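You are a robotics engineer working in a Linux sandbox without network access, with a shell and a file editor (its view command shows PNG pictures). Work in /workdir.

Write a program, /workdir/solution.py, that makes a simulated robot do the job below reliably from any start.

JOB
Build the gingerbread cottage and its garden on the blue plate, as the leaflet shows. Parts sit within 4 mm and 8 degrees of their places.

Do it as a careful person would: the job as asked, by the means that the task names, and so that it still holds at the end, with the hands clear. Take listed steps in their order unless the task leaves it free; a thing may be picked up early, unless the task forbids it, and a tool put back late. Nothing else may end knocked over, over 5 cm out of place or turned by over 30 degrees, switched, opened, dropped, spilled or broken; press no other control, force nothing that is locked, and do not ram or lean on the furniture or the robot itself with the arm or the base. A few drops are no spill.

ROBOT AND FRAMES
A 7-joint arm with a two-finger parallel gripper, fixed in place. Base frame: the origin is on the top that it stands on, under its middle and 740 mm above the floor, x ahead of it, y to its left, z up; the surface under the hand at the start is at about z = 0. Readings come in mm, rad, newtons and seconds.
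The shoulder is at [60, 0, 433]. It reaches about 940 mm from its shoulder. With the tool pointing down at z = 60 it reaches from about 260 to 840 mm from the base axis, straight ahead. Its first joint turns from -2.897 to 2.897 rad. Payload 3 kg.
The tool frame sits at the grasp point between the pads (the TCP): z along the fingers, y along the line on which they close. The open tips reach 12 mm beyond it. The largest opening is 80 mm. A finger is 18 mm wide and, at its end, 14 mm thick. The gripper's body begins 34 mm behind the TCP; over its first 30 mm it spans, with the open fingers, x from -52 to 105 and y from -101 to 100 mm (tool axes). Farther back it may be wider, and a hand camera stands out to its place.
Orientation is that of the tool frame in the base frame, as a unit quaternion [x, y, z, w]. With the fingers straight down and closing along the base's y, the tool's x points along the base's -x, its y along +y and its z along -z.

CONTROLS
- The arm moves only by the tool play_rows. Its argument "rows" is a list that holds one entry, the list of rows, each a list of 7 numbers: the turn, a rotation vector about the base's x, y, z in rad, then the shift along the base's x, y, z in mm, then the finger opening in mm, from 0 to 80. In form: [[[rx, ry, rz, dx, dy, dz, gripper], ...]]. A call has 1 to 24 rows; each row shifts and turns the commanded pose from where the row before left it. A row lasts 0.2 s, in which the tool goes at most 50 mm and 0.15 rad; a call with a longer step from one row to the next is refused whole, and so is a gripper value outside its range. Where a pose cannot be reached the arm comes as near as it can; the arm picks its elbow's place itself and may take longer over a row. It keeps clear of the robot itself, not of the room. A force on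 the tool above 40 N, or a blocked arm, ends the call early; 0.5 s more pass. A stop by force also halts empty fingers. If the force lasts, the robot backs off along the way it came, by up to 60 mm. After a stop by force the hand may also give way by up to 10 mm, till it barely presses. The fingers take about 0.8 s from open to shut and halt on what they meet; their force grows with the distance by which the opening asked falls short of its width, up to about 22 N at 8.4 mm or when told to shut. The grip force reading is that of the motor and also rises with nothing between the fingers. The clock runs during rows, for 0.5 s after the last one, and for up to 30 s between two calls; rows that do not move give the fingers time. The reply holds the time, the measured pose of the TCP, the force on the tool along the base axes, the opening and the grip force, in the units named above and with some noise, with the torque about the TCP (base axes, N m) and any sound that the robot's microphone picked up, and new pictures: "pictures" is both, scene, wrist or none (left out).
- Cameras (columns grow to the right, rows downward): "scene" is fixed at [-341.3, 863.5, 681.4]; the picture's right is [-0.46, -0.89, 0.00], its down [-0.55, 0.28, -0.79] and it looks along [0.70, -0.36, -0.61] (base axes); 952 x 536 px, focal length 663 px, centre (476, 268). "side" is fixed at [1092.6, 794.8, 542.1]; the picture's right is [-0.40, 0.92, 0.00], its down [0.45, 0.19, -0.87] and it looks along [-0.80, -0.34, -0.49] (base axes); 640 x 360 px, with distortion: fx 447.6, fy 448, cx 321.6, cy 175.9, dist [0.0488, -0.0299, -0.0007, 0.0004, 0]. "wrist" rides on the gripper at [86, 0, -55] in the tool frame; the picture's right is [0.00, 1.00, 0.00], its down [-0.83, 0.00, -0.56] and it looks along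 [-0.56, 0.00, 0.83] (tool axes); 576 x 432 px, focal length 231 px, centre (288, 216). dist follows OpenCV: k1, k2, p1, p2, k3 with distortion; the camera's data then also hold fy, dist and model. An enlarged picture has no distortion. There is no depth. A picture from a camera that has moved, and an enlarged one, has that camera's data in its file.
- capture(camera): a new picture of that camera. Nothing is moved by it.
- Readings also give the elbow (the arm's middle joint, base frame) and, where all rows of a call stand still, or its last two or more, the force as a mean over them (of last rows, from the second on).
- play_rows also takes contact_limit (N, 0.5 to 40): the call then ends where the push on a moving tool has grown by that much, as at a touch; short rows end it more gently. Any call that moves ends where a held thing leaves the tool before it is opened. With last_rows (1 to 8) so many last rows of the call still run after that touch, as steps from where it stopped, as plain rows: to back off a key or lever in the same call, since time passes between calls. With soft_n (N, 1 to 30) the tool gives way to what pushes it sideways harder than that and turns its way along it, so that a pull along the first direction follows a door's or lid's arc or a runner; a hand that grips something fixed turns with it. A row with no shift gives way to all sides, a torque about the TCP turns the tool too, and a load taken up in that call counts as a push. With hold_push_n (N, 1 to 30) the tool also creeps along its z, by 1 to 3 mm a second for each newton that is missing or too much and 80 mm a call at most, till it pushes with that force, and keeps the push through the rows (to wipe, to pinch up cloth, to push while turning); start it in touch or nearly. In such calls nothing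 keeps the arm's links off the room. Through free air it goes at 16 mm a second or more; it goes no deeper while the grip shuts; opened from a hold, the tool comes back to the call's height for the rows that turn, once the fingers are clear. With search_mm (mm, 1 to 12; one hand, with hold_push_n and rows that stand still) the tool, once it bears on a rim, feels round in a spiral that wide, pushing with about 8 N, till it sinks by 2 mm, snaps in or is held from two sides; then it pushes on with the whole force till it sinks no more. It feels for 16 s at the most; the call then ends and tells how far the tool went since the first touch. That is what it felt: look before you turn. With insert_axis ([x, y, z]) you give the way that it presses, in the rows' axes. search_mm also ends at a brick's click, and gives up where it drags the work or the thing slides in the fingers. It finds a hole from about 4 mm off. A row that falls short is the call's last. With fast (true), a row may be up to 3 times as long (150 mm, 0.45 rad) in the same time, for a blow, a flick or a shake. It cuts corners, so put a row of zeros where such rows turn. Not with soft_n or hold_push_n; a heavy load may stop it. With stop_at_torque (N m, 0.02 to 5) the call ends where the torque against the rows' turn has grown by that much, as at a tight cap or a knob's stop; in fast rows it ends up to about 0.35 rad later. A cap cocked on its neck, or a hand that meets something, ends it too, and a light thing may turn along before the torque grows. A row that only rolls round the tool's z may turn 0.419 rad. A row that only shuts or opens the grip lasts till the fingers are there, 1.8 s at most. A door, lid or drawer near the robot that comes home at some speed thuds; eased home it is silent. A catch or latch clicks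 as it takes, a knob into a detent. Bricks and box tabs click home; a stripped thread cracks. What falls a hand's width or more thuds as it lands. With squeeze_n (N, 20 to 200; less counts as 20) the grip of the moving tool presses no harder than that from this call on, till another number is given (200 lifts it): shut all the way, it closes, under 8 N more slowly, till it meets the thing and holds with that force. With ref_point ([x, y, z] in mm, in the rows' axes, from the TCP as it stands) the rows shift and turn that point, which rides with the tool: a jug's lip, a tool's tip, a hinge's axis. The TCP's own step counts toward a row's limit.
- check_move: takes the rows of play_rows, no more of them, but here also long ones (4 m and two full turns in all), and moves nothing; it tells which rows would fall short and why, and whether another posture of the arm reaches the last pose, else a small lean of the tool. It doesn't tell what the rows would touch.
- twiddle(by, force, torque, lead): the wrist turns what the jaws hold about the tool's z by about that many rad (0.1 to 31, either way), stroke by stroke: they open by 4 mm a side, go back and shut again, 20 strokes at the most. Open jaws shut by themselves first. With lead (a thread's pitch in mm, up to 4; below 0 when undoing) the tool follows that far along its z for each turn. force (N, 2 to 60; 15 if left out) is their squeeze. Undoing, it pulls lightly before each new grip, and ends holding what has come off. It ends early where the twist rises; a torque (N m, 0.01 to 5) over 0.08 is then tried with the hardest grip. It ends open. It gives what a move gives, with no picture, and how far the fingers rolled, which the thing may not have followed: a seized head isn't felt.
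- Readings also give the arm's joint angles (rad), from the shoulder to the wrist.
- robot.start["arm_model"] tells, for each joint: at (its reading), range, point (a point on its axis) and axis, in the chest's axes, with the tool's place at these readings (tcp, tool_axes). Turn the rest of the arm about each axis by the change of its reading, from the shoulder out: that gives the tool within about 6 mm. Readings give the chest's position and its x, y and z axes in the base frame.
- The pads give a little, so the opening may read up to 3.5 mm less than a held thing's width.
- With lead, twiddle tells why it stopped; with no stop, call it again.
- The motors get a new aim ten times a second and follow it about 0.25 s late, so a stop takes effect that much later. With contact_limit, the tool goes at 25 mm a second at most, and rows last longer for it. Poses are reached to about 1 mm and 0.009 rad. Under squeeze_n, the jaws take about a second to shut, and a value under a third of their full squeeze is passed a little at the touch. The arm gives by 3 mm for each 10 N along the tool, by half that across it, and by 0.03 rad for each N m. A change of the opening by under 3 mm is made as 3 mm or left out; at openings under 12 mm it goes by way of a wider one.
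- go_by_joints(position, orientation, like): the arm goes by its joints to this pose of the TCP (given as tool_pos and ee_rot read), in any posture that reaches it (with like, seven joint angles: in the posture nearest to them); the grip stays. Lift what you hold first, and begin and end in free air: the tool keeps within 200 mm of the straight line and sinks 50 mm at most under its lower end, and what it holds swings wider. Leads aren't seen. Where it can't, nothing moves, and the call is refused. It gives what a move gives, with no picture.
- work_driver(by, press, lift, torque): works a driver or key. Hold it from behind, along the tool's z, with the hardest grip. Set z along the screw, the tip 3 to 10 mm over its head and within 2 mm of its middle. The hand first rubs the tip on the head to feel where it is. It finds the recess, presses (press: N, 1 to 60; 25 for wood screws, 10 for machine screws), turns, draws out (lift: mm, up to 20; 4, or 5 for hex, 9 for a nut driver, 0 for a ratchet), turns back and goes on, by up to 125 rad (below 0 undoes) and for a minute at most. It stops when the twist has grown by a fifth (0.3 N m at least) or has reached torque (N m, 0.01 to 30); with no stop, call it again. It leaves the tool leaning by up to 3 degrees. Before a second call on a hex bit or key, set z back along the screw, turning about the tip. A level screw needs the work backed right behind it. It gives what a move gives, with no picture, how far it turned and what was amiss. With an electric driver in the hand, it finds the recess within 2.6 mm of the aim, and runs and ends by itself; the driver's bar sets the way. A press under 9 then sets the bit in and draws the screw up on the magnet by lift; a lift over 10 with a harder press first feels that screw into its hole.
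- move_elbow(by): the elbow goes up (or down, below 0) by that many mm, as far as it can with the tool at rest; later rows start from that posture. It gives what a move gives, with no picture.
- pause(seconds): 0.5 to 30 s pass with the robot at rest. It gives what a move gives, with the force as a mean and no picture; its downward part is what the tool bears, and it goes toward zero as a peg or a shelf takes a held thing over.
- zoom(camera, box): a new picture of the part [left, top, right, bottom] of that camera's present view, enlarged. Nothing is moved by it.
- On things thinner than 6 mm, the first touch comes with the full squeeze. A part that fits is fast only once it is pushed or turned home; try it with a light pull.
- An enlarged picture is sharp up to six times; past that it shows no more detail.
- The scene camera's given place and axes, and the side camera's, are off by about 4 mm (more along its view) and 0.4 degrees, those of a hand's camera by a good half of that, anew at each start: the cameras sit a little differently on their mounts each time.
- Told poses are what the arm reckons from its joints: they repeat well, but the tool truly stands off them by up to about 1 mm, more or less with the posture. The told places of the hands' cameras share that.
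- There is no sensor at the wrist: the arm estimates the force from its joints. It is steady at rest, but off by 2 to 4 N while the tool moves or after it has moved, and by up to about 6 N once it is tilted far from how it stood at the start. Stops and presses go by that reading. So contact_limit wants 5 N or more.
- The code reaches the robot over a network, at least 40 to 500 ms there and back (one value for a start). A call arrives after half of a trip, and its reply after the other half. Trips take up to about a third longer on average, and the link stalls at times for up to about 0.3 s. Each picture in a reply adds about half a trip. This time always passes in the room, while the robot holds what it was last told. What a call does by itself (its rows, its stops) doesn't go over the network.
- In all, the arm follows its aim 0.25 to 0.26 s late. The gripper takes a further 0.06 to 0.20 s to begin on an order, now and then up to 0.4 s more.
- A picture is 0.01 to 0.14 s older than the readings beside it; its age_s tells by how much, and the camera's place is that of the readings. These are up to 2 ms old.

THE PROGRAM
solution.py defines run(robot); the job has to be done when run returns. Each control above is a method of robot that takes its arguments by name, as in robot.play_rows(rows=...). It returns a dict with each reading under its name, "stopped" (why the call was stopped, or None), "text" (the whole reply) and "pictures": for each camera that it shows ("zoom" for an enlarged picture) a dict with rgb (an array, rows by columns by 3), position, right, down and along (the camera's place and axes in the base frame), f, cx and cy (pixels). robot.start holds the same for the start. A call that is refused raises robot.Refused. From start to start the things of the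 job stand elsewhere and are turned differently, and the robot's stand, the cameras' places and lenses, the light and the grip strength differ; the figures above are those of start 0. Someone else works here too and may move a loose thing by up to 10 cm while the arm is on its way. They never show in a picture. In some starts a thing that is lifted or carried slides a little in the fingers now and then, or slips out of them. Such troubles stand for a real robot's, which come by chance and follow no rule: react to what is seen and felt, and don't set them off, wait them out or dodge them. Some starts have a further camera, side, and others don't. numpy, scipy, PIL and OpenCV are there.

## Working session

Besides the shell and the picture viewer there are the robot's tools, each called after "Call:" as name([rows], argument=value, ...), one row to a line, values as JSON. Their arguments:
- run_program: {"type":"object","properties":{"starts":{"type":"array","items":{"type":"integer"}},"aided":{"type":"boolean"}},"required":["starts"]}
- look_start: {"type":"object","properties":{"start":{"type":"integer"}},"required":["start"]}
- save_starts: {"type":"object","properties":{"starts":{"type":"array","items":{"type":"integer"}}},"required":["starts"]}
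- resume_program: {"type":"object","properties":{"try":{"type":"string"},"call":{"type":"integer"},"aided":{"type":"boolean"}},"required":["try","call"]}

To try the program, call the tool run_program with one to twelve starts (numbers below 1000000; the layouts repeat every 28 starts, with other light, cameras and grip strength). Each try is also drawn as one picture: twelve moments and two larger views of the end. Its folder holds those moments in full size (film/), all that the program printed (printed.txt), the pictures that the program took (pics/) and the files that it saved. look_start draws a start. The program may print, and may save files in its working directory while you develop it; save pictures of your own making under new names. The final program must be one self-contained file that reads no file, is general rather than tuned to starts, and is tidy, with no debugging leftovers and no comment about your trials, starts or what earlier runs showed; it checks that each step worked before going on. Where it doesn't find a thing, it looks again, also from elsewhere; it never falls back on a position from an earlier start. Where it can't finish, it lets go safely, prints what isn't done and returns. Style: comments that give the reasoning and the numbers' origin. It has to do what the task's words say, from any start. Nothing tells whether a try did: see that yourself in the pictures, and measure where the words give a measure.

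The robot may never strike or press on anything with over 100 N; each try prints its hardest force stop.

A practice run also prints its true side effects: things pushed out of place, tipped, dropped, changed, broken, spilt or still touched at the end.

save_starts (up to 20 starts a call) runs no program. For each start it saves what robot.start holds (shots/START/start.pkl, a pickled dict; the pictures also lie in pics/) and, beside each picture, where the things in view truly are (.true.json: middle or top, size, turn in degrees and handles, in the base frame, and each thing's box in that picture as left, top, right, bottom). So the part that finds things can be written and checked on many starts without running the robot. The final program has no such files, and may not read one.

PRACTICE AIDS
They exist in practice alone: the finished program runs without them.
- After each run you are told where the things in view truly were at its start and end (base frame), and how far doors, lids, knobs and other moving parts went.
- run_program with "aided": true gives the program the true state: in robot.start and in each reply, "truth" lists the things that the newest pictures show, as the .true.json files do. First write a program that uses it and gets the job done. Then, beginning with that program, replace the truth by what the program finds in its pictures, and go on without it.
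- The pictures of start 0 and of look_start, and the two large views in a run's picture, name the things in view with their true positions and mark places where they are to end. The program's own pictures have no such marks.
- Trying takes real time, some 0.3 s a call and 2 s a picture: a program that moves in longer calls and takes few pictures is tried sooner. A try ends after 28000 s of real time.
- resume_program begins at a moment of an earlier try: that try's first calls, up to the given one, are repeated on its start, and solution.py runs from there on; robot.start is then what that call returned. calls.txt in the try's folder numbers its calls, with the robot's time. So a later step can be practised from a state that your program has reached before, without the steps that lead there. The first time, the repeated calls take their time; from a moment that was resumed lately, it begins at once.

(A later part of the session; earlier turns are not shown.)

```bash
cd /workdir; cat src/p4*.py
```

```text
# ---------------------------------------------------------------------------------------------
# Finding: a great many poses are rated by colours and edges, and the best few are measured.

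# Hue in degrees, saturation and value, as ranges that hold in light and in shade.
COLOURS = {
    "blue": ((180, 280), (0.05, 0.6), (0.4, 1)),
    "white": ((-180, 180), (0, 0.35), (0.45, 1)),
    "cream": ((-180, 180), (0, 0.4), (0.45, 1)),
    "wood": ((24, 58), (0.2, 0.7), (0.4, 1)),
    "ginger": ((12, 31), (0.62, 1), (0.15, 0.97)),
    "window": ((-180, 180), (0, 1), (0.15, 1)),
    "brown": ((3, 28), (0.45, 1), (0.1, 0.62)),
    "fudge": ((14, 36), (0.25, 0.85), (0.45, 1)),
    "orange": ((16, 55), (0.58, 1), (0.5, 1)),
    "red": ((-12, 12), (0.4, 1), (0.3, 1)),
    "pink": ((-50, 0), (0.08, 0.7), (0.25, 1)),
    "green": ((65, 150), (0.25, 1), (0.15, 1)),
}
# Turned by this many degrees, a standing thing looks the same.
PERIODS = {"plate": 360, "rack": 180, "gable": 180, "roof panel": 180, "wall": 180, "chimney": 90,
           "ridge": 180, "tree": 180, "door": 180, "cap": 0, "stem": 0, "gumdrop": 0, "post": 0}
BISCUITS = ("gable", "roof panel", "wall", "tree", "door")
EDGE_POINTS, SKIN_POINTS = 32, 12  # with which a pose is rated in each view


def spread_over(alike, count):
    """So many indices, with a larger share for the items that few others are like."""
    weights = np.cumsum(alike.sum(1).clip(1) ** -0.7)
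    return np.searchsorted(weights, (np.arange(count) + 0.5) / count * weights[-1])


@functools.lru_cache(maxsize=None)
def aspect(shape, azimuth, elevation):
    """Some edge points, their neighbours along the edges and skin points seen from this side.

    Short edges and small patches get more than their share: they fix a long thing's ends.
    """
    eye = shape.middle + apply(turn("z", azimuth) @ turn("y", -elevation), (600, 0, 0))
    edges = np.flatnonzero(shape.lines(eye) == 1)
    skin = np.flatnonzero((shape.normal * unit(eye - shape.skin)).sum(1) > 0.2)
    edges, skin = (some[::len(some) // 300 + 1] for some in (edges, skin))
    edges = edges[~shape.hides(shape.edge[edges], eye)]
    skin = skin[~shape.hides(shape.skin[skin], eye)]
    across = unit(np.cross(shape.tangent[edges], eye - shape.middle))
    edges = edges[spread_over(np.abs(across @ across.T) > 0.9, EDGE_POINTS)]
    skin = skin[spread_over(shape.skin_colour[skin] == shape.skin_colour[skin, None], SKIN_POINTS)]
    points = [shape.edge[edges], shape.edge[edges] + shape.tangent[edges], shape.skin[skin]]
    return (np.vstack(points).astype(np.float32),
            [list(COLOURS).index(colour) for colour in shape.skin_colour[skin]])


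class Clues:
    """A view's maps of colours, of edges, and of the depth of the things known to be in it."""

    def __init__(self, view):
        self.view, self.back = view, inv(product(view.camera))
        hsv = cv2.cvtColor(view.rgb / 255, cv2.COLOR_RGB2HSV)
        self.likeness = np.ones((len(COLOURS), *hsv.shape[:2]), np.float32)
        for likeness, ranges in zip(self.likeness, COLOURS.values()):
            for channel, ((low, high), fade) in enumerate(zip(ranges, (8, 0.12, 0.1))):
                off = hsv[..., channel] - (low + high) / 2
                off = np.abs(off if channel else wrap(off)) - (high - low) / 2
                likeness *= np.clip(1 - off / fade, 0, 1)
        # An edge is a vector at twice its angle. Blurred, clutter cancels and lines remain.
        dx, dy = (cv2.Sobel(view.rgb, cv2.CV_32F, *order) / 4 for order in ((1, 0), (0, 1)))
        power = (dx * dx + dy * dy).sum(2) + 1e-3
        contrast = power / (view.rgb.max(2) / 128 + 0.15)
        self.strength = contrast / (contrast + 25 ** 2)
        self.edges = (np.dstack([(dy * dy - dx * dx).sum(2), -2 * (dx * dy).sum(2)])
                      * (self.strength / power)[..., None])
        self.cover = np.full(hsv.shape[:2], np.inf, np.float32)
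        for body in view.hand:
            self.block(body)

    def block(self, body, discount=0):
        """Enters a body's depth, less 1 mm and 1 px wider, so that it is not found once more.

        Where it shows its own colour, that may also count less for things in front of it.
        """
        view, shape = self.view, body.shape
        faces = np.split(shape.planes @ inv(self.back @ body.pose), shape.starts[1:])
        for colour, solid, planes in zip(shape.colours, shape.solids, faces):
            pixels, depth = view.project(apply(body.pose, solid))
            low, high = np.clip([pixels.min(0) - 2, pixels.max(0) + 3], 0, view.size).astype(int)
            planes = planes[planes[:, 3] > 0]  # a ray enters at the last plane that faces it
            if depth.min() > 1 and (high > low).all() and len(planes):
                mask = np.zeros((high - low)[::-1], np.uint8)
                cv2.fillConvexPoly(mask, cv2.convexHull((pixels - low).astype(np.int32)), 1)
                spots = cv2.dilate(mask, None).T.nonzero() + low[:, None]
                rays = np.c_[(spots.T - view.centre) / view.f, np.ones(spots.shape[1])]
                entry = (planes[:, 3] / np.maximum(-rays @ planes[:, :3].T, 1e-6)).max(1)
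                x, y = spots
                self.cover[y, x] = np.minimum(self.cover[y, x], entry.clip(0, depth.max()) - 1)
                if discount and colour in COLOURS and colour not in ("blue", "wood"):  # not boards
                    own = self.likeness[list(COLOURS).index(colour), y, x]
                    self.likeness[:, y, x] *= 1 - discount * own

    def blurred(self, image, millimetres, depths):
        spread = millimetres * self.view.f / max(np.median(depths), 50)
        return cv2.GaussianBlur(image, (0, 0), np.clip(spread, 0.5, 12))

    def locate(self, local):
        """For points in the camera's frame: their pixels, those as indices, and if they show."""
        depth = np.maximum(local[..., 2], 1)
        pixels = local[..., :2] * (self.view.f / depth)[..., None] + np.float32(self.view.centre)
        column, line = (np.clip(pixels[..., k], 0, self.view.size[k] - 1) for k in (0, 1))
        index = line.astype(np.int32), column.astype(np.int32)
        shown = (column == pixels[..., 0]) & (line == pixels[..., 1]) & (depth < self.cover[index])
        return pixels, index, shown


def agreement(edges, directions):
    """From -1 to 1, how clearly the edges found in a picture run in these directions."""
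    dx, dy = directions[..., 0], directions[..., 1]
    return ((edges[..., 0] * (dx * dx - dy * dy) + edges[..., 1] * 2 * dx * dy)
            / (dx * dx + dy * dy + 1e-6))


def orientations(period, step=15):
    """Rotations about this far apart, of which none looks like another."""
    angles = [(azimuth, tilt, spin) for tilt in np.arange(0, 181, step)
              for azimuth in np.arange(0, 360, step / (np.sin(np.radians(tilt)) + 1e-9))
              for spin in np.arange(0, max(period, 1), step)]
    return Rotation.from_euler("ZYZ", angles, degrees=True).as_matrix()


def search_step(kind):
    return np.clip(SHAPES[kind].radius / 15, 3, 10)


def grid(centre, half_size, step):
    """Places on the level of a pose, over a rectangle about it."""
    points = np.mgrid[-half_size[0]:half_size[0]:step, -half_size[1]:half_size[1]:step, :1]
    return apply(centre, points.reshape(3, -1).T)


def cloud(bodies):
    return np.vstack([apply(body.pose, np.vstack([body.shape.edge, body.shape.skin[::2]]))
                      for body in bodies])


class Relief:
    """A map of the height of the bodies, each widened by a margin, out to 1200 from the base."""

    CELL, CELLS = 4, 600

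    def __init__(self, bodies, floor, margin):
        points, size = cloud(bodies), 2 * round(margin / self.CELL) + 1
        heights = np.full((self.CELLS, self.CELLS), floor, np.float32)
        np.maximum.at(heights, self.cells(points), points[:, 2])
        self.heights = cv2.dilate(heights, cv2.getStructuringElement(cv2.MORPH_ELLIPSE, (size, size)))

    def cells(self, points):
        return tuple((points[:, :2] / self.CELL + self.CELLS / 2).clip(0, self.CELLS - 1).astype(int).T)

    def under(self, points):
        return self.heights[self.cells(points)]


class Survey:
    """Searches a set of views for things among those that are known."""

    def __init__(self, views, floor, known):
        self.views, self.floor, self.known = views, floor, []
        self.clues = [Clues(view) for view in views]
        self.random = np.random.default_rng(0)
        for body in known:
            self.add(body)

    def add(self, body):
        self.known.append(body)
        for clues in self.clues:
            clues.block(body, 0.7)

    def ground(self, places):
        """The height of the mat, or of the plate or a rack where that lies on it."""
        heights = np.full(len(places), self.floor, float)
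        for body in self.known:
            if body.shape in (PLATE, RACK):
                board = body.shape.solids[0]
                inside = (np.abs(apply(inv(body.pose), places)) < board.max(0))[:, :2].all(1)
                heights[inside] += np.ptp(board[:, 2])
        return heights

    def promise(self, shape, cores):
        """Inside a thing there are its colours, with edges nearby. Rates sets of such points."""
        shares = np.float32([np.mean(shape.skin_colour == colour) for colour in COLOURS])
        thickness = np.ptp(shape.corners[:, :2], axis=0).min()
        total, count = np.zeros(len(cores)), np.full(len(cores), cores.shape[1] / 6)
        for clues in self.clues:
            local = apply(clues.back, cores)
            _, index, shown = clues.locate(local)
            if shown.any():
                depths = local[shown][:, 2]
                colour = sum(np.minimum(clues.blurred(likeness, 2 + thickness / 6, depths), share)
                             for likeness, share in zip(clues.likeness, shares) if share)
                edges = np.minimum(clues.blurred(clues.strength, 2 + shape.radius / 5, depths), 0.15)
                total += (np.sqrt(colour * edges)[index] * shown).sum(1)
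                count += shown.sum(1)
        return total / count

    def rate(self, shape, poses, blur):
        """The poses' agreement with the views: in edges within blur mm, and in colours."""
        sums = np.zeros((4, len(poses)))
        for clues in self.clues:
            local = (clues.back @ poses).astype(np.float32)
            middles = local[:, :3, :3] @ np.float32(shape.middle) + local[:, :3, 3]
            near = (np.abs(clues.locate(middles)[0] - clues.view.size / 2) < clues.view.size * 0.6).all(1)
            if not near.any():
                continue
            turns, places = local[near, :3, :3], local[near, None, :3, 3]
            eye = unit(-(places @ turns)[:, 0] - shape.middle)
            sides = np.degrees([np.arctan2(eye[:, 1], eye[:, 0]), np.arcsin(eye[:, 2].clip(-1, 1))])
            sides, which = np.unique(np.round((1, 1j) @ sides / 12) * 12, return_inverse=True)
            points, colours = map(np.array, zip(*[aspect(shape, s.real, s.imag) for s in sides]))
            pixels, index, shown = clues.locate(points[which] @ turns.transpose(0, 2, 1) + places)
            edge, skin = np.s_[:, :EDGE_POINTS], np.s_[:, -SKIN_POINTS:]
            blurred = clues.blurred(clues.edges, blur, middles[near, 2])
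            along = agreement(blurred[index[0][edge], index[1][edge]],
                              pixels[:, EDGE_POINTS:-SKIN_POINTS] - pixels[edge])
            likeness = clues.likeness[colours[which], index[0][skin], index[1][skin]]
            sums[:, near] += [(along * shown[edge]).sum(1), shown[edge].sum(1),
                              (likeness * shown[skin]).sum(1), shown[skin].sum(1)]
        # Half a view's worth of misses is added, so that little evidence rates low.
        return sums[0] / (sums[1] + EDGE_POINTS / 2), sums[2] / (sums[3] + SKIN_POINTS / 2)

    def refine(self, shape, frames, tail, size, count):
        """Breeds the best few out of trial frames that lie about size (six numbers) apart.

        The shape's pose is a frame times the tail.
        """
        step, size = max(size[:3]), np.array(size)
        extent = np.ptp(shape.corners, axis=0) * (bool(size[5]), bool(size[5]), 1)
        marks = tail @ np.c_[shape.middle + np.diag(extent / 2), np.ones(3)].T
        brood = 4 * np.count_nonzero(size) ** 2 + 4
        for keep, part in ((12, 1), (4, 0.6), (2, 0.4), (1, 0.2), (1, 0)):
            edges, colours = np.hstack([self.rate(shape, some @ tail, max(0.6 * step * part, 0.8))
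                                        for some in np.array_split(frames, len(frames) // 50000 + 1)])
            frames, best = frames[np.argsort(-edges * colours)[:20000]], []
            traits = np.c_[(frames @ marks).reshape(-1, 12), (frames @ tail)[:, :3, 2] * step]
            while len(frames) and len(best) < keep * count:
                best.append(frames[0])
                apart = np.abs(traits - traits[0]).max(1) > 1.6 * step
                frames, traits = frames[apart], traits[apart]
            changes = self.random.standard_t(2, (len(best) * brood, 6)) * size * part * 0.4
            changes[::brood] = 0
            frames = np.repeat(best, brood, 0) @ untwist(changes)
        return best

    def standing(self, kind, places, lift, count):
        """Likely poses of things that stand at these places, lift over the ground."""
        shape, period = SHAPES[kind], PERIODS[kind]
        low, high = shape.corners[:, 2].min(), shape.corners[:, 2].max()
        places = np.c_[places[:, :2], self.ground(places) + lift - low]
        cores = places[:, None] + np.outer(low + (high - low) * np.array([0.4, 0.65, 0.9]), (0, 0, 1))
        yaws = np.array([turn("z", yaw)[:3, :3] for yaw in np.arange(0, max(period, 1), 7.5)])
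        places = places[np.argsort(-self.promise(shape, cores))[:48000 // len(yaws)]]
        frames = frame(np.tile(yaws, (len(places), 1, 1)), np.repeat(places, len(yaws), 0))
        step = search_step(kind)
        return self.refine(shape, frames, np.eye(4), (step, step, 0, 0, 0, min(period, 7.5)), count)

    def fallen(self, kind, places, count):
        """Likely poses of things that lie or lean anyhow, on the ground or on what is known."""
        shape, step, turns = SHAPES[kind], search_step(kind), orientations(PERIODS[kind])
        tops = Relief(self.known, self.floor, shape.radius).under(places)
        middles = np.vstack([np.c_[places[:, :2], np.full(len(places), z)][z < tops + shape.radius]
                             for z in np.arange(self.floor + 4, self.floor + TALLEST + 20, step)])
        middles = middles[np.argsort(-self.promise(shape, middles[:, None]))[:1500]]
        # A thing's lowest corner is neither in the floor nor in the air.
        feet = middles[:, 2:] + (turns[:, 2] @ (shape.corners - shape.middle).T).min(1)
        tops = Relief(self.known, self.floor, shape.radius / 2).under(middles)[:, None]
        where, how = np.nonzero((feet > self.floor - step) & (feet < tops + step))
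        frames, tail = frame(turns[how[:250000]], middles[where[:250000]]), shift(*-shape.middle)
        size = (step, step, step, 12, 12, min(PERIODS[kind], 12))
        return [best @ tail for best in self.refine(shape, frames, tail, size, count)]

    def fits_in(self, part):
        """Whether the part stays out of the floor and of everything that is known."""
        inside = (part.shape.skin - 2 * part.shape.normal)[::len(part.shape.skin) // 300 + 1]
        return (apply(part.pose, part.shape.corners)[:, 2].min() > self.floor - 3
                and all((body.shape.distances(apply(inv(body.pose) @ part.pose, inside)).min(1)
                         < 0).mean() < 0.05 for body in self.known))

    def merit(self, part, match):
        """How well a measured part agrees with the views, or 0 where it is mistaken."""
        (edges,), (colours,) = self.rate(part.shape, part.pose[None], 0.8)
        return match * edges * colours if match > 0.5 and edges > 0.22 and colours > 0.4 else 0

    def examine(self, kind, pose, tilt=0):
        """Measures a proposal, which may also tilt by some degrees. Returns merit and part."""
        part = Part(kind, Pose(pose, (3, 3, 0.5 + tilt, tilt, tilt, min(PERIODS[kind], 3))))
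        sights = [(view, part) for view in self.views]
        others = [body for body in self.known if norm((body.pose - pose)[:3, 3]) > 8]
        match = adjust(sights, part.chain, (2.5, 2, 1.5, 1.2, 1), others)
        return self.merit(part, match), part

    def find(self, kind, count, centre, half_size, anyhow=False):
        """Up to count things of this kind that were not known yet: standing, or anyhow."""
        # A biscuit may stand in a rack or on the mat, so it is first sought half way between.
        lift = RACK_THICKNESS / 2 * (kind in BISCUITS)
        places = grid(centre, half_size, search_step(kind))
        rated = [self.examine(kind, shift(0, 0, z) @ pose)
                 for pose in self.standing(kind, places, lift, count + 3) for z in {-lift, lift}]
        if anyhow:  # with its greater freedom, such a fit has to be clearly the better one
            fits = [self.examine(kind, pose, 4) for pose in self.fallen(kind, places, count + 5)]
            rated += [(0.9 * merit, part) for merit, part in fits]
        found = []
        for merit, part in sorted(rated, key=lambda pair: -pair[0]):
            if merit > 0 and len(found) < count and self.fits_in(part):
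                found.append(part)
                self.add(part)
        if 0 < len(found) < count:  # the others may have been half hidden by these
            found += self.find(kind, count - len(found), centre, half_size, anyhow)
        return found

    def settle(self, part):
        """The part, refitted at the right height if it stands in or beside a rack."""
        rise = self.ground(part.pose[None, :3, 3])[0] - part.pose[2, 3]
        if part.kind in BISCUITS and part.pose[2, 2] > 0.999 and 2 < abs(rise) < RACK_THICKNESS + 2:
            return self.examine(part.kind, shift(0, 0, rise) @ part.pose)[1]
        return part


def sifter(views, part, blockers):
    """A function that rates many poses near the part's present one by its edges and colours."""
    shape, sights = part.shape, []
    for view in views:
        clues, eye = Clues(view), apply(inv(part.pose), view.eye)
        for body in blockers:
            clues.block(body)
        edges = np.flatnonzero(shape.lines(eye))
        edges = edges[~shape.hides(shape.edge[edges], eye)]
        edges = edges[spread_over(shape.direction[edges] == shape.direction[edges, None], 100)]
        skin = np.flatnonzero((shape.normal * unit(eye - shape.skin)).sum(1) > 0.2)
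        skin = skin[::len(skin) // 30 + 1]
        points = [shape.edge[edges], shape.edge[edges] + shape.tangent[edges], shape.skin[skin]]
        colours = [list(COLOURS).index(colour) for colour in shape.skin_colour[skin]]
        blurred = clues.blurred(clues.edges, 0.7 + view.slack.spread[0] / 2, norm(eye))
        sights.append((clues, np.float32(np.vstack(points)), colours, blurred))

    def rate(poses):
        scores = np.zeros(len(poses))
        for clues, points, colours, blurred in sights:
            local = (clues.back @ poses).astype(np.float32)
            pixels, (lines, columns), shown = clues.locate(
                points @ local[:, :3, :3].transpose(0, 2, 1) + local[:, None, :3, 3])
            along = agreement(blurred[lines[:, :100], columns[:, :100]],
                              pixels[:, 100:200] - pixels[:, :100])
            unlike = 1 - clues.likeness[colours, lines[:, 200:], columns[:, 200:]]
            scores += (((np.sqrt(along.clip(0)) - 0.2) * shown[:, :100]).mean(1)
                       - (unlike * shown[:, 200:]).mean(1) / 2)
        return scores

    return rate


DBG=[]
def measure(views, part, link, reach, blockers, inertia=0):
    """Measures one link of a part's chain. Returns the share of the part's edges that match.

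    Unless they match very well, the link's whole reach (six numbers) is searched for a pose
    that is clearly better. With inertia, even a nearby pose has to score that much higher.
    """
    sights, blockers = [(view, part) for view in views], [b for b in blockers if b is not part]
    links, first, spread = [link] + [view.slack for view in views], link.value, link.spread
    place = part.chain.index(link)
    head, tail = product(part.chain[:place]) @ first, product(part.chain[place + 1:])

    def fit(start, freedom=1):
        """Returns a score, which is about 20 for a large part in full view, and the results."""
        link.value = start
        link.loosen(*spread * freedom)
        for view in views:
            view.slack.value = view.slack.guess
        match = adjust(sights, links, blockers=blockers)
        weights, hits = tally(outlines(sights, blockers))
        return weights @ (hits - 0.3), match, [each.value for each in links]

    best = fit(first)
    if inertia:
        still = fit(first, 0.01); DBG[:]=[still[:2],best[:2],twist(inv(first)@best[2][0])]
        best = best if best[0] > still[0] + inertia else still
    if best[1] < 0.85:
        rate, random = sifter(views, part, blockers), np.random.default_rng(0)
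        trials = random.uniform(-1, 1, (10000, 6)) * reach
        for size in (0.06, 0):
            trials = trials[np.argsort(-rate(head @ untwist(trials) @ tail))[:200]]
            trials = np.repeat(trials, 15, 0) + random.normal(0, size, (3000, 6)) * reach
        rivals = []
        while len(trials) and len(rivals) < 4:
            rivals.append(fit(first @ untwist(trials[0])))
            trials = trials[(np.abs(trials - trials[0]) > (3, 3, 3, 5, 5, 5)).any(1)]
        rival = max(rivals, key=lambda result: result[0]); DBG.extend([rival[:2],twist(inv(first)@rival[2][0])])
        best = rival if rival[0] > max(best[0], 0) + 6 and rival[1] > 0.72 else best
    link.spread = spread
    for each, value in zip(links, best[2]):
        each.value = value
    return best[1]
```

```bash
cd /workdir; cat src/p5*.py src/p7*.py; cat dev/harness.py
```

```text
# ---------------------------------------------------------------------------------------------
# The leaflet's steps.

class Step:
    """A part's seat on its base, and ways there. A way ends with the entry and the release."""

    def __init__(self, kind, seat, ways, base="plate"):
        self.kind, self.seat, self.ways, self.base = kind, seat, ways, base


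def lowered(kind, seat, depth=12, drop=0, base="plate"):
    """Straight down, from 5 over a slot or peg of this depth. The part may drop the last bit."""
    ways = [[shift(0, 0, z) @ seat for z in (depth + 5, end)] for end in sorted({0, drop})]
    return Step(kind, seat, ways, base)


def wall_step(x):
    # A wall has 0.7 to spare at each gable. Turned by 25 degrees it has 2.6, so it goes turned
    # past the gables' slopes, which are 79 high there, and is squared up between them.
    seat = shift(x, HOUSE_Y, 0) @ turn("z", 90)
    stages = ((90, 25), (55, 25), (50, 0), (17, 0), (0, 0))
    return Step("wall", seat, [[shift(0, 0, z) @ seat @ turn("z", yaw) for z, yaw in stages]])


def roof_step(yaw):
    # With a panel held by its faces, the hand would hit the house at the roof's full lean. So
    # the panel is set into the eaves' stops 15 degrees steeper, which puts its inner corner
    # 8 sin 15 = 2.1 up the slope, and the opening fingers lay it down.
    slope = (shift(0, HOUSE_Y, 0) @ turn("z", yaw) @ shift(0, -EAVE[0], EAVE[1])
             @ turn("x", -ROOF_LEAN))
    releases = [slope @ shift(0, 0, up) @ turn("x", steeper) @ shift(0, -4, 0)
                for up, steeper in ((1.5, 0), (2.1, 15))]
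    return Step("roof panel", slope @ shift(0, -4, 0),
                [[shift(0, 0, 15) @ release, release] for release in releases])


def door_step():
    # The roof and the ridge hang over the door's slot, so the door comes in from the front.
    seat = shift(*DOOR_AT, 0)
    return Step("door", seat, [[shift(0, y, z) @ seat for y, z in ((-35, 20), (0, 17), (0, 0))]])


STEPS = ([lowered("gable", shift(0, y, 0)) for y in GABLE_Y]
         + [wall_step(x) for x in (-WALL_X, WALL_X)]
         + [roof_step(yaw) for yaw in (-90, 90)]
         + [lowered("ridge", shift(0, HOUSE_Y, NOTCH_Z) @ turn("z", 90))]
         + [lowered("gumdrop", shift(k * RIDGE_PEG_PITCH, 0, RIDGE_HEIGHT), 9, base="ridge")
            for k in (1, 0, -1)]
         + [lowered("chimney", shift(*CHIMNEY_AT, 0)), door_step()]
         + [lowered("tree", shift(*at, 0)) for at in TREES_AT]
         + [lowered("post", shift(*at, 0), drop=4) for at in POSTS_AT]
         + [lowered("stem", shift(*PEG_AT, 0), 32, drop=15),
            lowered("cap", shift(*PEG_AT, STEM_HEIGHT), 10)])

# A part that cannot go to its seat in one move is stood on the mat and taken anew: upright if
# that can be done, else turned by so many degrees about its y, onto a side or an end.
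SIDES = {"gable": (73.3,), "wall": (90,), "ridge": (90,)}


def stances(kind):
    return [turn("y", tilt) for tilt in (0, *SIDES.get(kind, ()))]


def spins(kind):
    """The turns that leave a part looking the same."""
    return [turn("z", yaw) for yaw in range(0, 360, PERIODS[kind] or 10)]


def misfit(kind, pose):
    """How far a part at this pose is from one at the origin, in mm and in degrees."""
    middle, period = SHAPES[kind].middle, PERIODS[kind]
    tilt = np.degrees(np.arccos(np.clip(pose[2, 2], -1, 1)))
    yaw = (heading(pose[:, 0]) + period / 2) % period - period / 2 if period else 0
    return norm(apply(pose, middle) - middle), np.hypot(tilt, yaw)


# ---------------------------------------------------------------------------------------------
# The ways to hold the parts.

class Grip(NamedTuple):
    width: float
    pose: np.ndarray  # of the tool in the part's frame
    cost: float


def grips(width, pads, leans, yaws=(0,), cost=0.0):
    """Grips from above a frame that has the pads' middle, where their grooves cross, as origin.

    The fingers close along its yawed y and lean about that; a positive lean raises the camera.
    """
    return [Grip(width, pads @ turn("z", yaw) @ DOWN @ turn("y", lean) @ shift(0, 0, -3),
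                 cost + abs(lean) / 40) for yaw in yaws for lean in leans]


def lying(width, x, z, thickness=8, slant=0):
    """Grips on a part that lies on its face or side; the fingers close along its slanted x.

    The finger tips stay 1.5 over the ground, and the hand leans as far as it can down there,
    so that it can still keep off the ground when the part stands.
    """
    pads = shift(x, min(0, thickness / 2 - 11.8), z) @ turn("y", slant) @ turn("x", 90)
    return grips(width, pads, (0, -24, 36), (90, 270), cost=3)


# The first grips of each kind take it as deep as the hand has room, so that it may slide a bit.
GRIPS = {
    "gable": (grips(8, shift(0, 0, 78), (0, 20, -20))
              + grips(8, shift(31, 0, 72), [36], cost=2)
              + grips(8, shift(31, 0, 72), [-36], [180], cost=2)
              + lying(7.4, 69.8, 70.4, slant=40) + lying(7.4, -69.8, 70.4, slant=-40)),  # stops
    "wall": (grips(8, shift(0, 0, 52), [-10]) + grips(8, shift(0, 0, 59), (0, -20, 20), cost=1)
             + grips(8, shift(27, 0, 55), [45], cost=2)
             + grips(8, shift(27, 0, 55), [-45], [180], cost=2)
             + lying(76.6, 0, 52) + lying(66, 0, 33, slant=90)),
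    "roof panel": (grips(8, shift(0, 0, 46), (0, 20, -20))
                   + grips(8, shift(0, 0, 52), (0, 20, -20), cost=1) + lying(58, 0, 29, slant=90)),
    "ridge": (grips(12, shift(0, 0, 23), [0]) + grips(12, shift(0, 0, 13), (-24, 36), cost=3)
              + lying(20, 18, 10, 18, slant=90) + lying(20, -18, 10, 18, slant=90)),
    "gumdrop": grips(17.1, shift(0, 0, 11), [0]) + lying(17.1, 0, 8, 18),
    "chimney": grips(19.45, shift(0, 0, 103), (0, 20, -20)) + lying(19.45, 0, 75, 22),
    "door": grips(30, shift(0, 3.5, 37), (46, 50, 55), [90]) + lying(30, 0, 37),
    "tree": grips(8.2, shift(0, 0, 59), (0, -20, 20)) + lying(36, 0, 43) + lying(24, 0, 63),
    "post": grips(12, shift(0, 0, 33), (-15, 45, -45)) + lying(12, 0, 35, 12),
    "stem": grips(19.45, shift(0, 0, 12.5), (35, 45)) + lying(19.45, 0, 17, 20),
    "cap": grips(35.1, shift(0, 0, 12), (0, -15, 35, 45)) + lying(35.1, 0, 8, 36),
}
HEAVY = ("gable", "wall", "roof panel", "chimney")  # these creep in a pinch of under 2.5 N
HOVER = 60    # this far back from a grasp, the wrist camera has the part in its middle
RETREAT = 45  # this far back, the fingers are clear of the deepest grip
HOME_HEIGHT = 260  # at this height the arm clears the finished house however the hand leans


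def wide(grip):
    """The opening with which the fingers go down beside a part."""
    return min(80, grip.width + 14)


def slack(kind, grip):
    """The opening with which the fingers let a part go."""
    return min(80, grip.width + {"roof panel": 16, "ridge": 6, "chimney": 12}.get(kind, 8))


def swing(start, end):
    """A small cost for the turn between two tool poses: all else being equal, short is better."""
    return abs(wrap(heading(start[:, 1]) - heading(end[:, 1]))) / 300


class Room:
    """The things that the arm and its load have to keep clear of."""

    def __init__(self, arm, bodies, floor):
        self.arm, self.floor, self.points = arm, floor, cloud(bodies)
        self.tree, self.relief = KDTree(self.points[::10]), Relief(bodies, floor, 16)

    def forearm_gap(self, tool):
        """The forearm is taken as balls of radius 60. Toward the wrist it bends 70 to a side."""
        elbow = self.arm.high_elbow(tool)
        wrist, flange = self.arm.wrist(tool, elbow), apply(tool, (0, 0, -WRIST_BACK))
        aside = 70 * unit(np.cross(wrist - flange, tool[:3, 2]))
        spine = np.vstack([flange, *(np.linspace(elbow, wrist + k * aside, 8) for k in (-1, 0, 1))])
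        return min(self.tree.query(spine)[0].min(), spine[:, 2].min() - self.floor) - 60

    def gap(self, tool, opening):
        """The least gap between the arm and the things or the floor, counted up to 8."""
        tips = apply(tool, box((-5, 5), (-opening / 2 - 14, opening / 2 + 14), [12]))
        gap = min(8, self.forearm_gap(tool), apply(tool, HAND.corners)[:, 2].min() - self.floor,
                  tips[:, 2].min() - self.floor + 3)  # a tip may all but touch the mat
        if gap < 0:
            return gap
        local = apply(inv(tool), self.points[(np.abs(self.points - tool[:3, 3]) < 220).all(1)])
        body = local[(local[:, 2] < -27) & (np.abs(local[:, :2]) < 116).all(1)]
        local[:, 1] = np.abs(local[:, 1]) - opening / 2
        finger = local[(np.abs(local - (0, 13, -12)) < (19, 21, 33)).all(1)]
        return min(HAND.distances(body).min(initial=gap), FINGER.distances(finger).min(initial=gap))

    def cost(self, tools, opening):
        """Rates tool poses: about 1 where a margin gets thin, and infinite where it is gone."""
        lean = np.degrees(np.arccos(min(1, *(-tool[2, 2] for tool in tools))))
        if lean > 75:
            return np.inf
        postures = np.abs([self.arm.posture(tool) for tool in tools])
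        fold, (stretch, roll) = postures[:, 0].min(), postures.max(0)
        if fold < FULL_FOLD or stretch > FULL_STRETCH - 1 or roll > FULL_ROLL - 8:
            return np.inf
        gap = 8
        for tool in tools:
            gap = min(gap, self.gap(tool, opening))
            if gap < -1:  # the measurements' own error
                return np.inf
        return (((8 - gap) / 5) ** 4 + (lean / 42) ** 4 + np.exp((stretch - FULL_STRETCH + 20) / 20)
                + np.exp((FULL_FOLD + 40 - fold) / 25) + np.exp((roll - FULL_ROLL + 25) / 12))

    def grasps(self, part, grip):
        """Pairs of a cost and a tool pose in the part's frame, for taking it with this grip."""
        rated = [(self.cost([part.pose @ grasp @ shift(0, 0, -back) for back in (0, 25, HOVER)],
                            wide(grip)), grasp)
                 for grasp in (spin @ grip.pose for spin in spins(part.kind))]
        return [pair for pair in rated if pair[0] < np.inf]

    def routes(self, step, base, grasp, opening):
        """Pairs of a cost and a way on the base, for a part that has the tool at this grasp."""
        rated = []
        for (number, way), spin in itertools.product(enumerate(step.ways), spins(step.kind)):
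            route = [pose @ spin for pose in way]
            tools = [base @ pose @ grasp for pose in (*route[::-1], shift(0, 0, 30) @ route[0])]
            rated.append((self.cost(tools, opening) + number, route))
        return [pair for pair in rated if pair[0] < np.inf]

    def over(self, tools, load):
        """The poses, raised till the arm and the load's points pass 30 over all that is near."""
        points = np.vstack([HAND.edge[::4], box((-9, 9), np.linspace(-55, 55, 8), [12]), load])
        needed = []
        for tool in tools:
            placed = apply(tool, points)
            height = tool[2, 3] + max(0, 30 + (self.relief.under(placed) - placed[:, 2]).max())
            while height < HOME_HEIGHT and self.forearm_gap(at_height(tool, height)) < 30:
                height += 10
            needed.append(height)
        # The way rises early, sinks late, and has no dips.
        needed = maximum_filter1d(needed, 3)
        heights = np.minimum(np.maximum.accumulate(needed), np.maximum.accumulate(needed[::-1])[::-1])
        return [at_height(tool, height) for tool, height in zip(tools, heights)]


def run(robot):
    builder = Builder(robot)
    for stages in ([builder.find_plate, builder.find_parts, builder.build], [builder.leave]):
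        try:
            for stage in stages:
                stage()
        except (Trouble, robot.Refused) as trouble:
            print(f"Stopped: {trouble}")
    left = builder.open_steps()
    print("Not done: " + ", ".join(step.kind for step in left) if left else "All is built.")

# ======================= development harness (not part of the final program) =================
import pickle,base64,time,traceback,os,sys
np.set_printoptions(suppress=True,linewidth=220,precision=1)
LOGF=open('log.txt','w'); T0=time.time(); CALLS=[0]; ROB=[None]; REC=[]
def L(*a): print('%3d %4.0f'%(CALLS[0],ROB[0].clock if ROB[0] else 0),*a,file=LOGF,flush=True)
class Rob:
    def __init__(s,r): s.r=r; s.start=r.start; s.Refused=r.Refused; s.clock=r.start['clock']; s.last=r.start; s.truth=r.start.get('truth'); s.b=None; s.truths=[]
    def __getattr__(s,n):
        def f(**k):
            CALLS[0]+=1; J=s.last['joint angles']; o=getattr(s.r,n)(**k)
            if 'clock' in o and 'joint angles' in o: s.clock=o['clock']; s.last=o
            if 'truth' in o and n=='zoom': s.truth=o['truth']; s.truths=s.truths[-2:]+[o['truth']]
            if n=='zoom': REC.append({k:v for k,v in o['pictures']['zoom'].items()})
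            if o.get('stopped'): L('STOP',n,o['stopped'][:150].replace('the force on the tool changed by as much as was asked','touch').split('; the commanded')[0],o.get('wrist_force'),o.get('tool_pos'),o.get('width'),o.get('grasp_force'))
            extra=[x for x in o['text'].split('\n') if x.split(':')[0] not in('clock','tool_pos','ee_rot','wrist_force','ft_torque','width','grasp_force','joint angles','elbow','chest position','chest axes',"joints allow a turn about the tool's z of",'truth')]
            extra=[x[:200] for x in extra if not x.startswith(('mean force','stopped'))]
            if extra and n=='play_rows': L('TEXT',extra)
            if n in('move_elbow','go_by_joints'): L('ELBOW',n,k.get('by'),np.array(J),np.array(o['joint angles']))
            if n=='check_move' and 'would fall short' in o['text']: L('CHECK',o['text'][:160])
            return o
        return f
def err(part,n=3):
    """true middle minus the estimate"""
    c=apply(part.pose,part.shape.middle); T=[t for tr in ROB[0].truths[-n:] if tr for t in (tr['things'] if isinstance(tr,dict) else tr) if part.kind in t['name']]
    if not T: return ''
    t=min(T,key=lambda t:norm(t['centre']-c)); e=t['centre']-c
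    return 'ERR%s %s tilt %s/%.0f'%('!' if norm(e)>3 else '',e.round(),t['tilt'],np.degrees(np.arccos(min(1,part.pose[2,2]))))
def overlay(v,bodies,blockers):
    im=v.rgb[...,::-1].clip(0,255).astype(np.uint8).copy()
    for b in bodies:
        o=Outline(v,b,blockers)
        if len(o.chosen):
            for p in v.project(apply(b.pose,b.shape.edge[o.chosen]))[0]: cv2.circle(im,(int(p[0]),int(p[1])),1,(0,255,0),-1)
    return cv2.resize(im,(int(im.shape[1]*432/im.shape[0]),432),interpolation=cv2.INTER_AREA)
VIEWS=[]
_look=Arm.look
def look(s,*a,**k):
    v=_look(s,*a,**k); VIEWS.append(v); del VIEWS[:-4]; return v
Arm.look=look
def save(tag,views,bodies,blockers): cv2.imwrite('v%04d_%s.jpg'%(CALLS[0],tag.replace(' ','')),np.hstack([overlay(v,bodies,blockers) for v in views]),[1,85])
def record(st,tag,**k): pickle.dump(dict(st=st,tag=tag,truths=ROB[0].truths,pics=[dict(p,rgb=cv2.imencode('.jpg',p['rgb'],[1,97])[1]) for p in REC],**k),open('m%04d.pkl'%CALLS[0],'wb'))
_ml=Builder.measure_loose
def ml(s,part):
    st=state(s,s.loose.index(part)); del REC[:]; p=part.chain[0].value
    r=_ml(s,part); record(st,'loose'); l=part.chain[0]; L(' loose %.2f'%r,twist(inv(p)@l.value)[[0,1,2,5]],err(part,1)); save('loose_'+part.kind,VIEWS[-1:],[part],s.things); return r
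Builder.measure_loose=ml
_ms=Builder.measure_site
def ms(s,goal,part=None):
    st=state(s,0); del REC[:]
    r=_ms(s,goal,part); record(st,'built' if part else 'held',goal=(goal.kind,goal.seat,goal.base)); pl=s.plate.chain[0]; b=part or s.load.part(VIEWS[-2].tool); l=b.chain[-1] if part else s.load.slide
    L(' built' if part else ' held ','%.2f %.2f'%(s.site_match,r),'plate',twist(inv(pl.guess)@pl.value)[[0,1,2,5]],'sl',twist(VIEWS[-1].slack.value)[:2],'part',twist(inv(goal.seat)@l.value) if part else twist(l.value),err(b),*([] if part else ['gain %.1f'%(DBG[1][0]-DBG[0][0])]))
    save(('built_' if part else 'held_')+goal.kind,VIEWS[-2:],[b,s.plate],s.things+[b]); return r
Builder.measure_site=ms
_grip=Arm.grip
PIN=[]
def grip_(s,o,**k):
    f=ROB[0].last['wrist_force']; p=s.pose; _grip(s,o,**k)
    if PIN: PIN.append('%.1f/%.1f'%(s.width,s.force) if s.force>0.3 else '%.1f'%s.width)
    else: L(' grip',o,'->',s.width,ROB[0].last['grasp_force'],'force',f,ROB[0].last['wrist_force'],'moved',twist(inv(p)@s.pose)[:3])
Arm.grip=grip_
_pinch=Arm.pinch
def pinch_(s,w,l):
    PIN.append(' pinch'); _pinch(s,w,l); L(PIN[0],len(PIN)-1,*(PIN[2::2] if w<11 else PIN[1:][-4:])); del PIN[:]
Arm.pinch=pinch_
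_move=Arm.move
def move_(s,*w,**k):
    r=_move(s,*w,**k); w=w[-1]; e=twist(inv(w)@s.pose)
    if ('contact_limit' in k and k['speed']<4) or norm(e[:3])>2: L(' move',k,'err',(s.pose-w)[:3,3],e[3:],'w',s.width,s.force)
    return r
Arm.move=move_
_seek=Table.seek
def seek(s,views,centre,half,anyhow):
    st=state(s,0); old=s.things; t=time.time(); _seek(s,views,centre,half,anyhow); new=[p for p in s.things if p not in old]
    L(' seek',len(new),'missing',[k for k in GRIPS if s.missing(k)],'%.0fs'%(time.time()-t),*([(p.kind,(inv(s.plate.pose)@p.pose)[:3,3].round().tolist(),err(p)) for p in new] if len(new)<5 else []))
    ims=[overlay(v,s.things[2:],s.things) for v in views]; ims=[cv2.resize(i,(448,336),interpolation=cv2.INTER_AREA) for i in ims]; ims+=[ims[0]*0]*(-len(ims)%3)
    cv2.imwrite('v%04d_seek.jpg'%CALLS[0],np.vstack([np.hstack(ims[i:i+3]) for i in range(0,len(ims),3)]),[1,85])
    pickle.dump(dict(st=st,truths=ROB[0].truths,centre=centre,half=half,anyhow=anyhow,views=[dict(rgb=cv2.imencode('.jpg',v.rgb.round().astype(np.uint8),[1,97])[1],f=v.f,c=v.centre,tool=v.tool.value,cam='wrist' if v.tool in v.camera else 'scene',width=s.arm.width) for v in views]),open('s%04d.pkl'%CALLS[0],'wb'))
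Table.seek=seek
_rev=Table.review
def rev(s,views):
    st=state(s,0); old=[p.kind for p in s.things[2:]]; ob=set(s.built); RM.append([]); _rev(s,views); c=collections.Counter(old)-collections.Counter(p.kind for p in s.things[2:])
    L(' review dropped',dict(c),'unbuilt',[STEPS.index(x) for x in ob-set(s.built)],*RM.pop())
_rm=Table.remeasure; RM=[]
def rm(s,part,views):
    p=part.pose; m=_rm(s,part,views)
    if RM: RM[-1].append('%s %.2f %.0f/%.0f'%(part.kind[:3],m,*misfit(part.kind,inv(p)@part.pose)))
    return m
Table.remeasure=rm
Table.review=rev
_cal=Table.calibrate
def cal(s):
    P=s.plate.pose; q=_cal(s); L('cal %.2f'%q,twist(inv(P)@s.plate.pose),twist(inv(MOUNT)@s.arm.mount.value),s.plate.pose[:3,3]); return q
Table.calibrate=cal
def rep(s,step,trouble): L('TROUBLE',step.kind,str(trouble)[:60],(inv(s.plate.pose)@s.arm.pose)[:3,3]); print('T',STEPS.index(step),str(trouble)[:28],end='; '); snap(s)
Builder.report=rep
_ch=Builder.choose
def ch(s,step):
    t=time.time(); r=part,grip,grasp,goal,route=_ch(s,step)
    L(' plan g%d'%[g is grip for g in GRIPS[part.kind]].index(True),'seat' if goal is step else ('REST',twist(goal.seat).round().tolist()),'%.1fs'%(time.time()-t)); return r
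Builder.choose=ch
_carry=Builder.carry
def carry(s,end):
    n=len(s.built)
    if DROPS.get(n):
        frac,up=DROPS[n].pop(0); arm=s.arm; P=s.room().over([arm.pose]+arm.path(arm.pose,end,20),apply(inv(s.load.grasp),SHAPES[s.load.kind].edge)); P=P[:max(1,int(frac*len(P)))]
        s.go(*P,shift(0,0,up)@P[-1],speed=25); o=arm.opening; L('FORCED DROP',(inv(s.plate.pose)@s.load.part(Pose(arm.pose)).pose)[:3,3])
        arm.opening=min(80,s.load.grip.width+5); d=unit(end[:3,3]-arm.pose[:3,3])*(1,1,0)*15; arm.play([[0,0,0,*map(float,d),arm.opening]]*3); arm.play([[0.]*6+[arm.opening]]*3); arm.force=0
        raise Trouble('forced drop')
    _carry(s,end)
Builder.carry=carry
def snap(b):
    for c in('wrist','scene'): b.arm.look(c,apply(b.arm.pose,box((-80,80),(-80,80),(-20,150))))
    save('trouble',VIEWS[-2:],[],[])
def dump(b,n): pickle.dump(state(b,n),open('state%02d.pkl'%n,'wb'))
def state(b,n):
    return dict(pose=b.arm.pose,elbow=b.arm.elbow,width=b.arm.width,load=b.load and (b.load.kind,tuple(b.load.grip),b.load.slide.value,b.load.slide.guess),n=n,calls=CALLS[0],mount=b.arm.mount.value,scene=b.arm.scene.value,off=b.arm.told_offset,opening=b.arm.opening,lenses={k:dict(v,rgb=v['rgb'].shape) for k,v in b.arm.lenses.items()},shoulder=b.arm.shoulder,
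        plate=b.plate.pose,plate0=b.plate.chain[0].guess,loose=[(p.kind,p.pose) for p in b.loose],built=[(STEPS.index(s),p.chain[-1].value) for s,p in b.built.items()])
def run(robot):
    r=ROB[0]=Rob(robot)
    if STATE:
        st=pickle.loads(base64.b64decode(STATE)); CALLS[0]=st['calls']; first=st['n']
        r.start=dict(r.start,pictures={k:dict(v,rgb=np.zeros(v['rgb'],np.uint8)) for k,v in st['lenses'].items()},arm_model=dict(point=[0,st['shoulder']]))
        r.start['chest position']=np.zeros(3); r.start.setdefault('text','')
        if 'tool_pos' not in r.start: r.start.update(robot.pause(seconds=0.5),pictures=r.start['pictures']); r.start['chest position']=np.zeros(3); CALLS[0]+=1
        r.last=r.start
        b=r.b=Builder(r); b.arm.mount=Pose(st['mount']); b.arm.scene=Pose(st['scene'],(4,4,8,.4,.4,.4)); b.arm.told_offset=st['off']; b.arm.opening=st['opening']
        b.plate.chain[0].value=st['plate0']; b.plate.chain[0].loosen(1,1,.5,.05,.05,.3); b.loose=[loose_part(k,p) for k,p in st['loose']]
        for k,p in st['built']: b.built[STEPS[k]]=Part(STEPS[k].kind,*b.base(STEPS[k]).chain,Pose(p))
    else:
        first=0; b=r.b=Builder(r); b.find_plate(); b.find_parts()
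    if LAST<20: b.open_steps=lambda:[x for x in STEPS[:LAST] if x not in b.built]
    try:
        try: b.build()
        except Trouble as e: L('FAILED',e); print('FAILED',e); snap(b)
        b.leave()
    except Exception: L('CRASH',traceback.format_exc()); print('CRASH')
    L('END real %.0f'%(time.time()-T0),'built',len(b.built)); print('built',len(b.built))
_adv=Builder.advance; SEEN=set()
def adv(s,step):
    n=STEPS.index(step)
    if n not in SEEN: SEEN.add(n); dump(s,n)
    L('STEP',n,step.kind,'real %.0f'%(time.time()-T0),s.arm.angles); return _adv(s,step)
Builder.advance=adv
```

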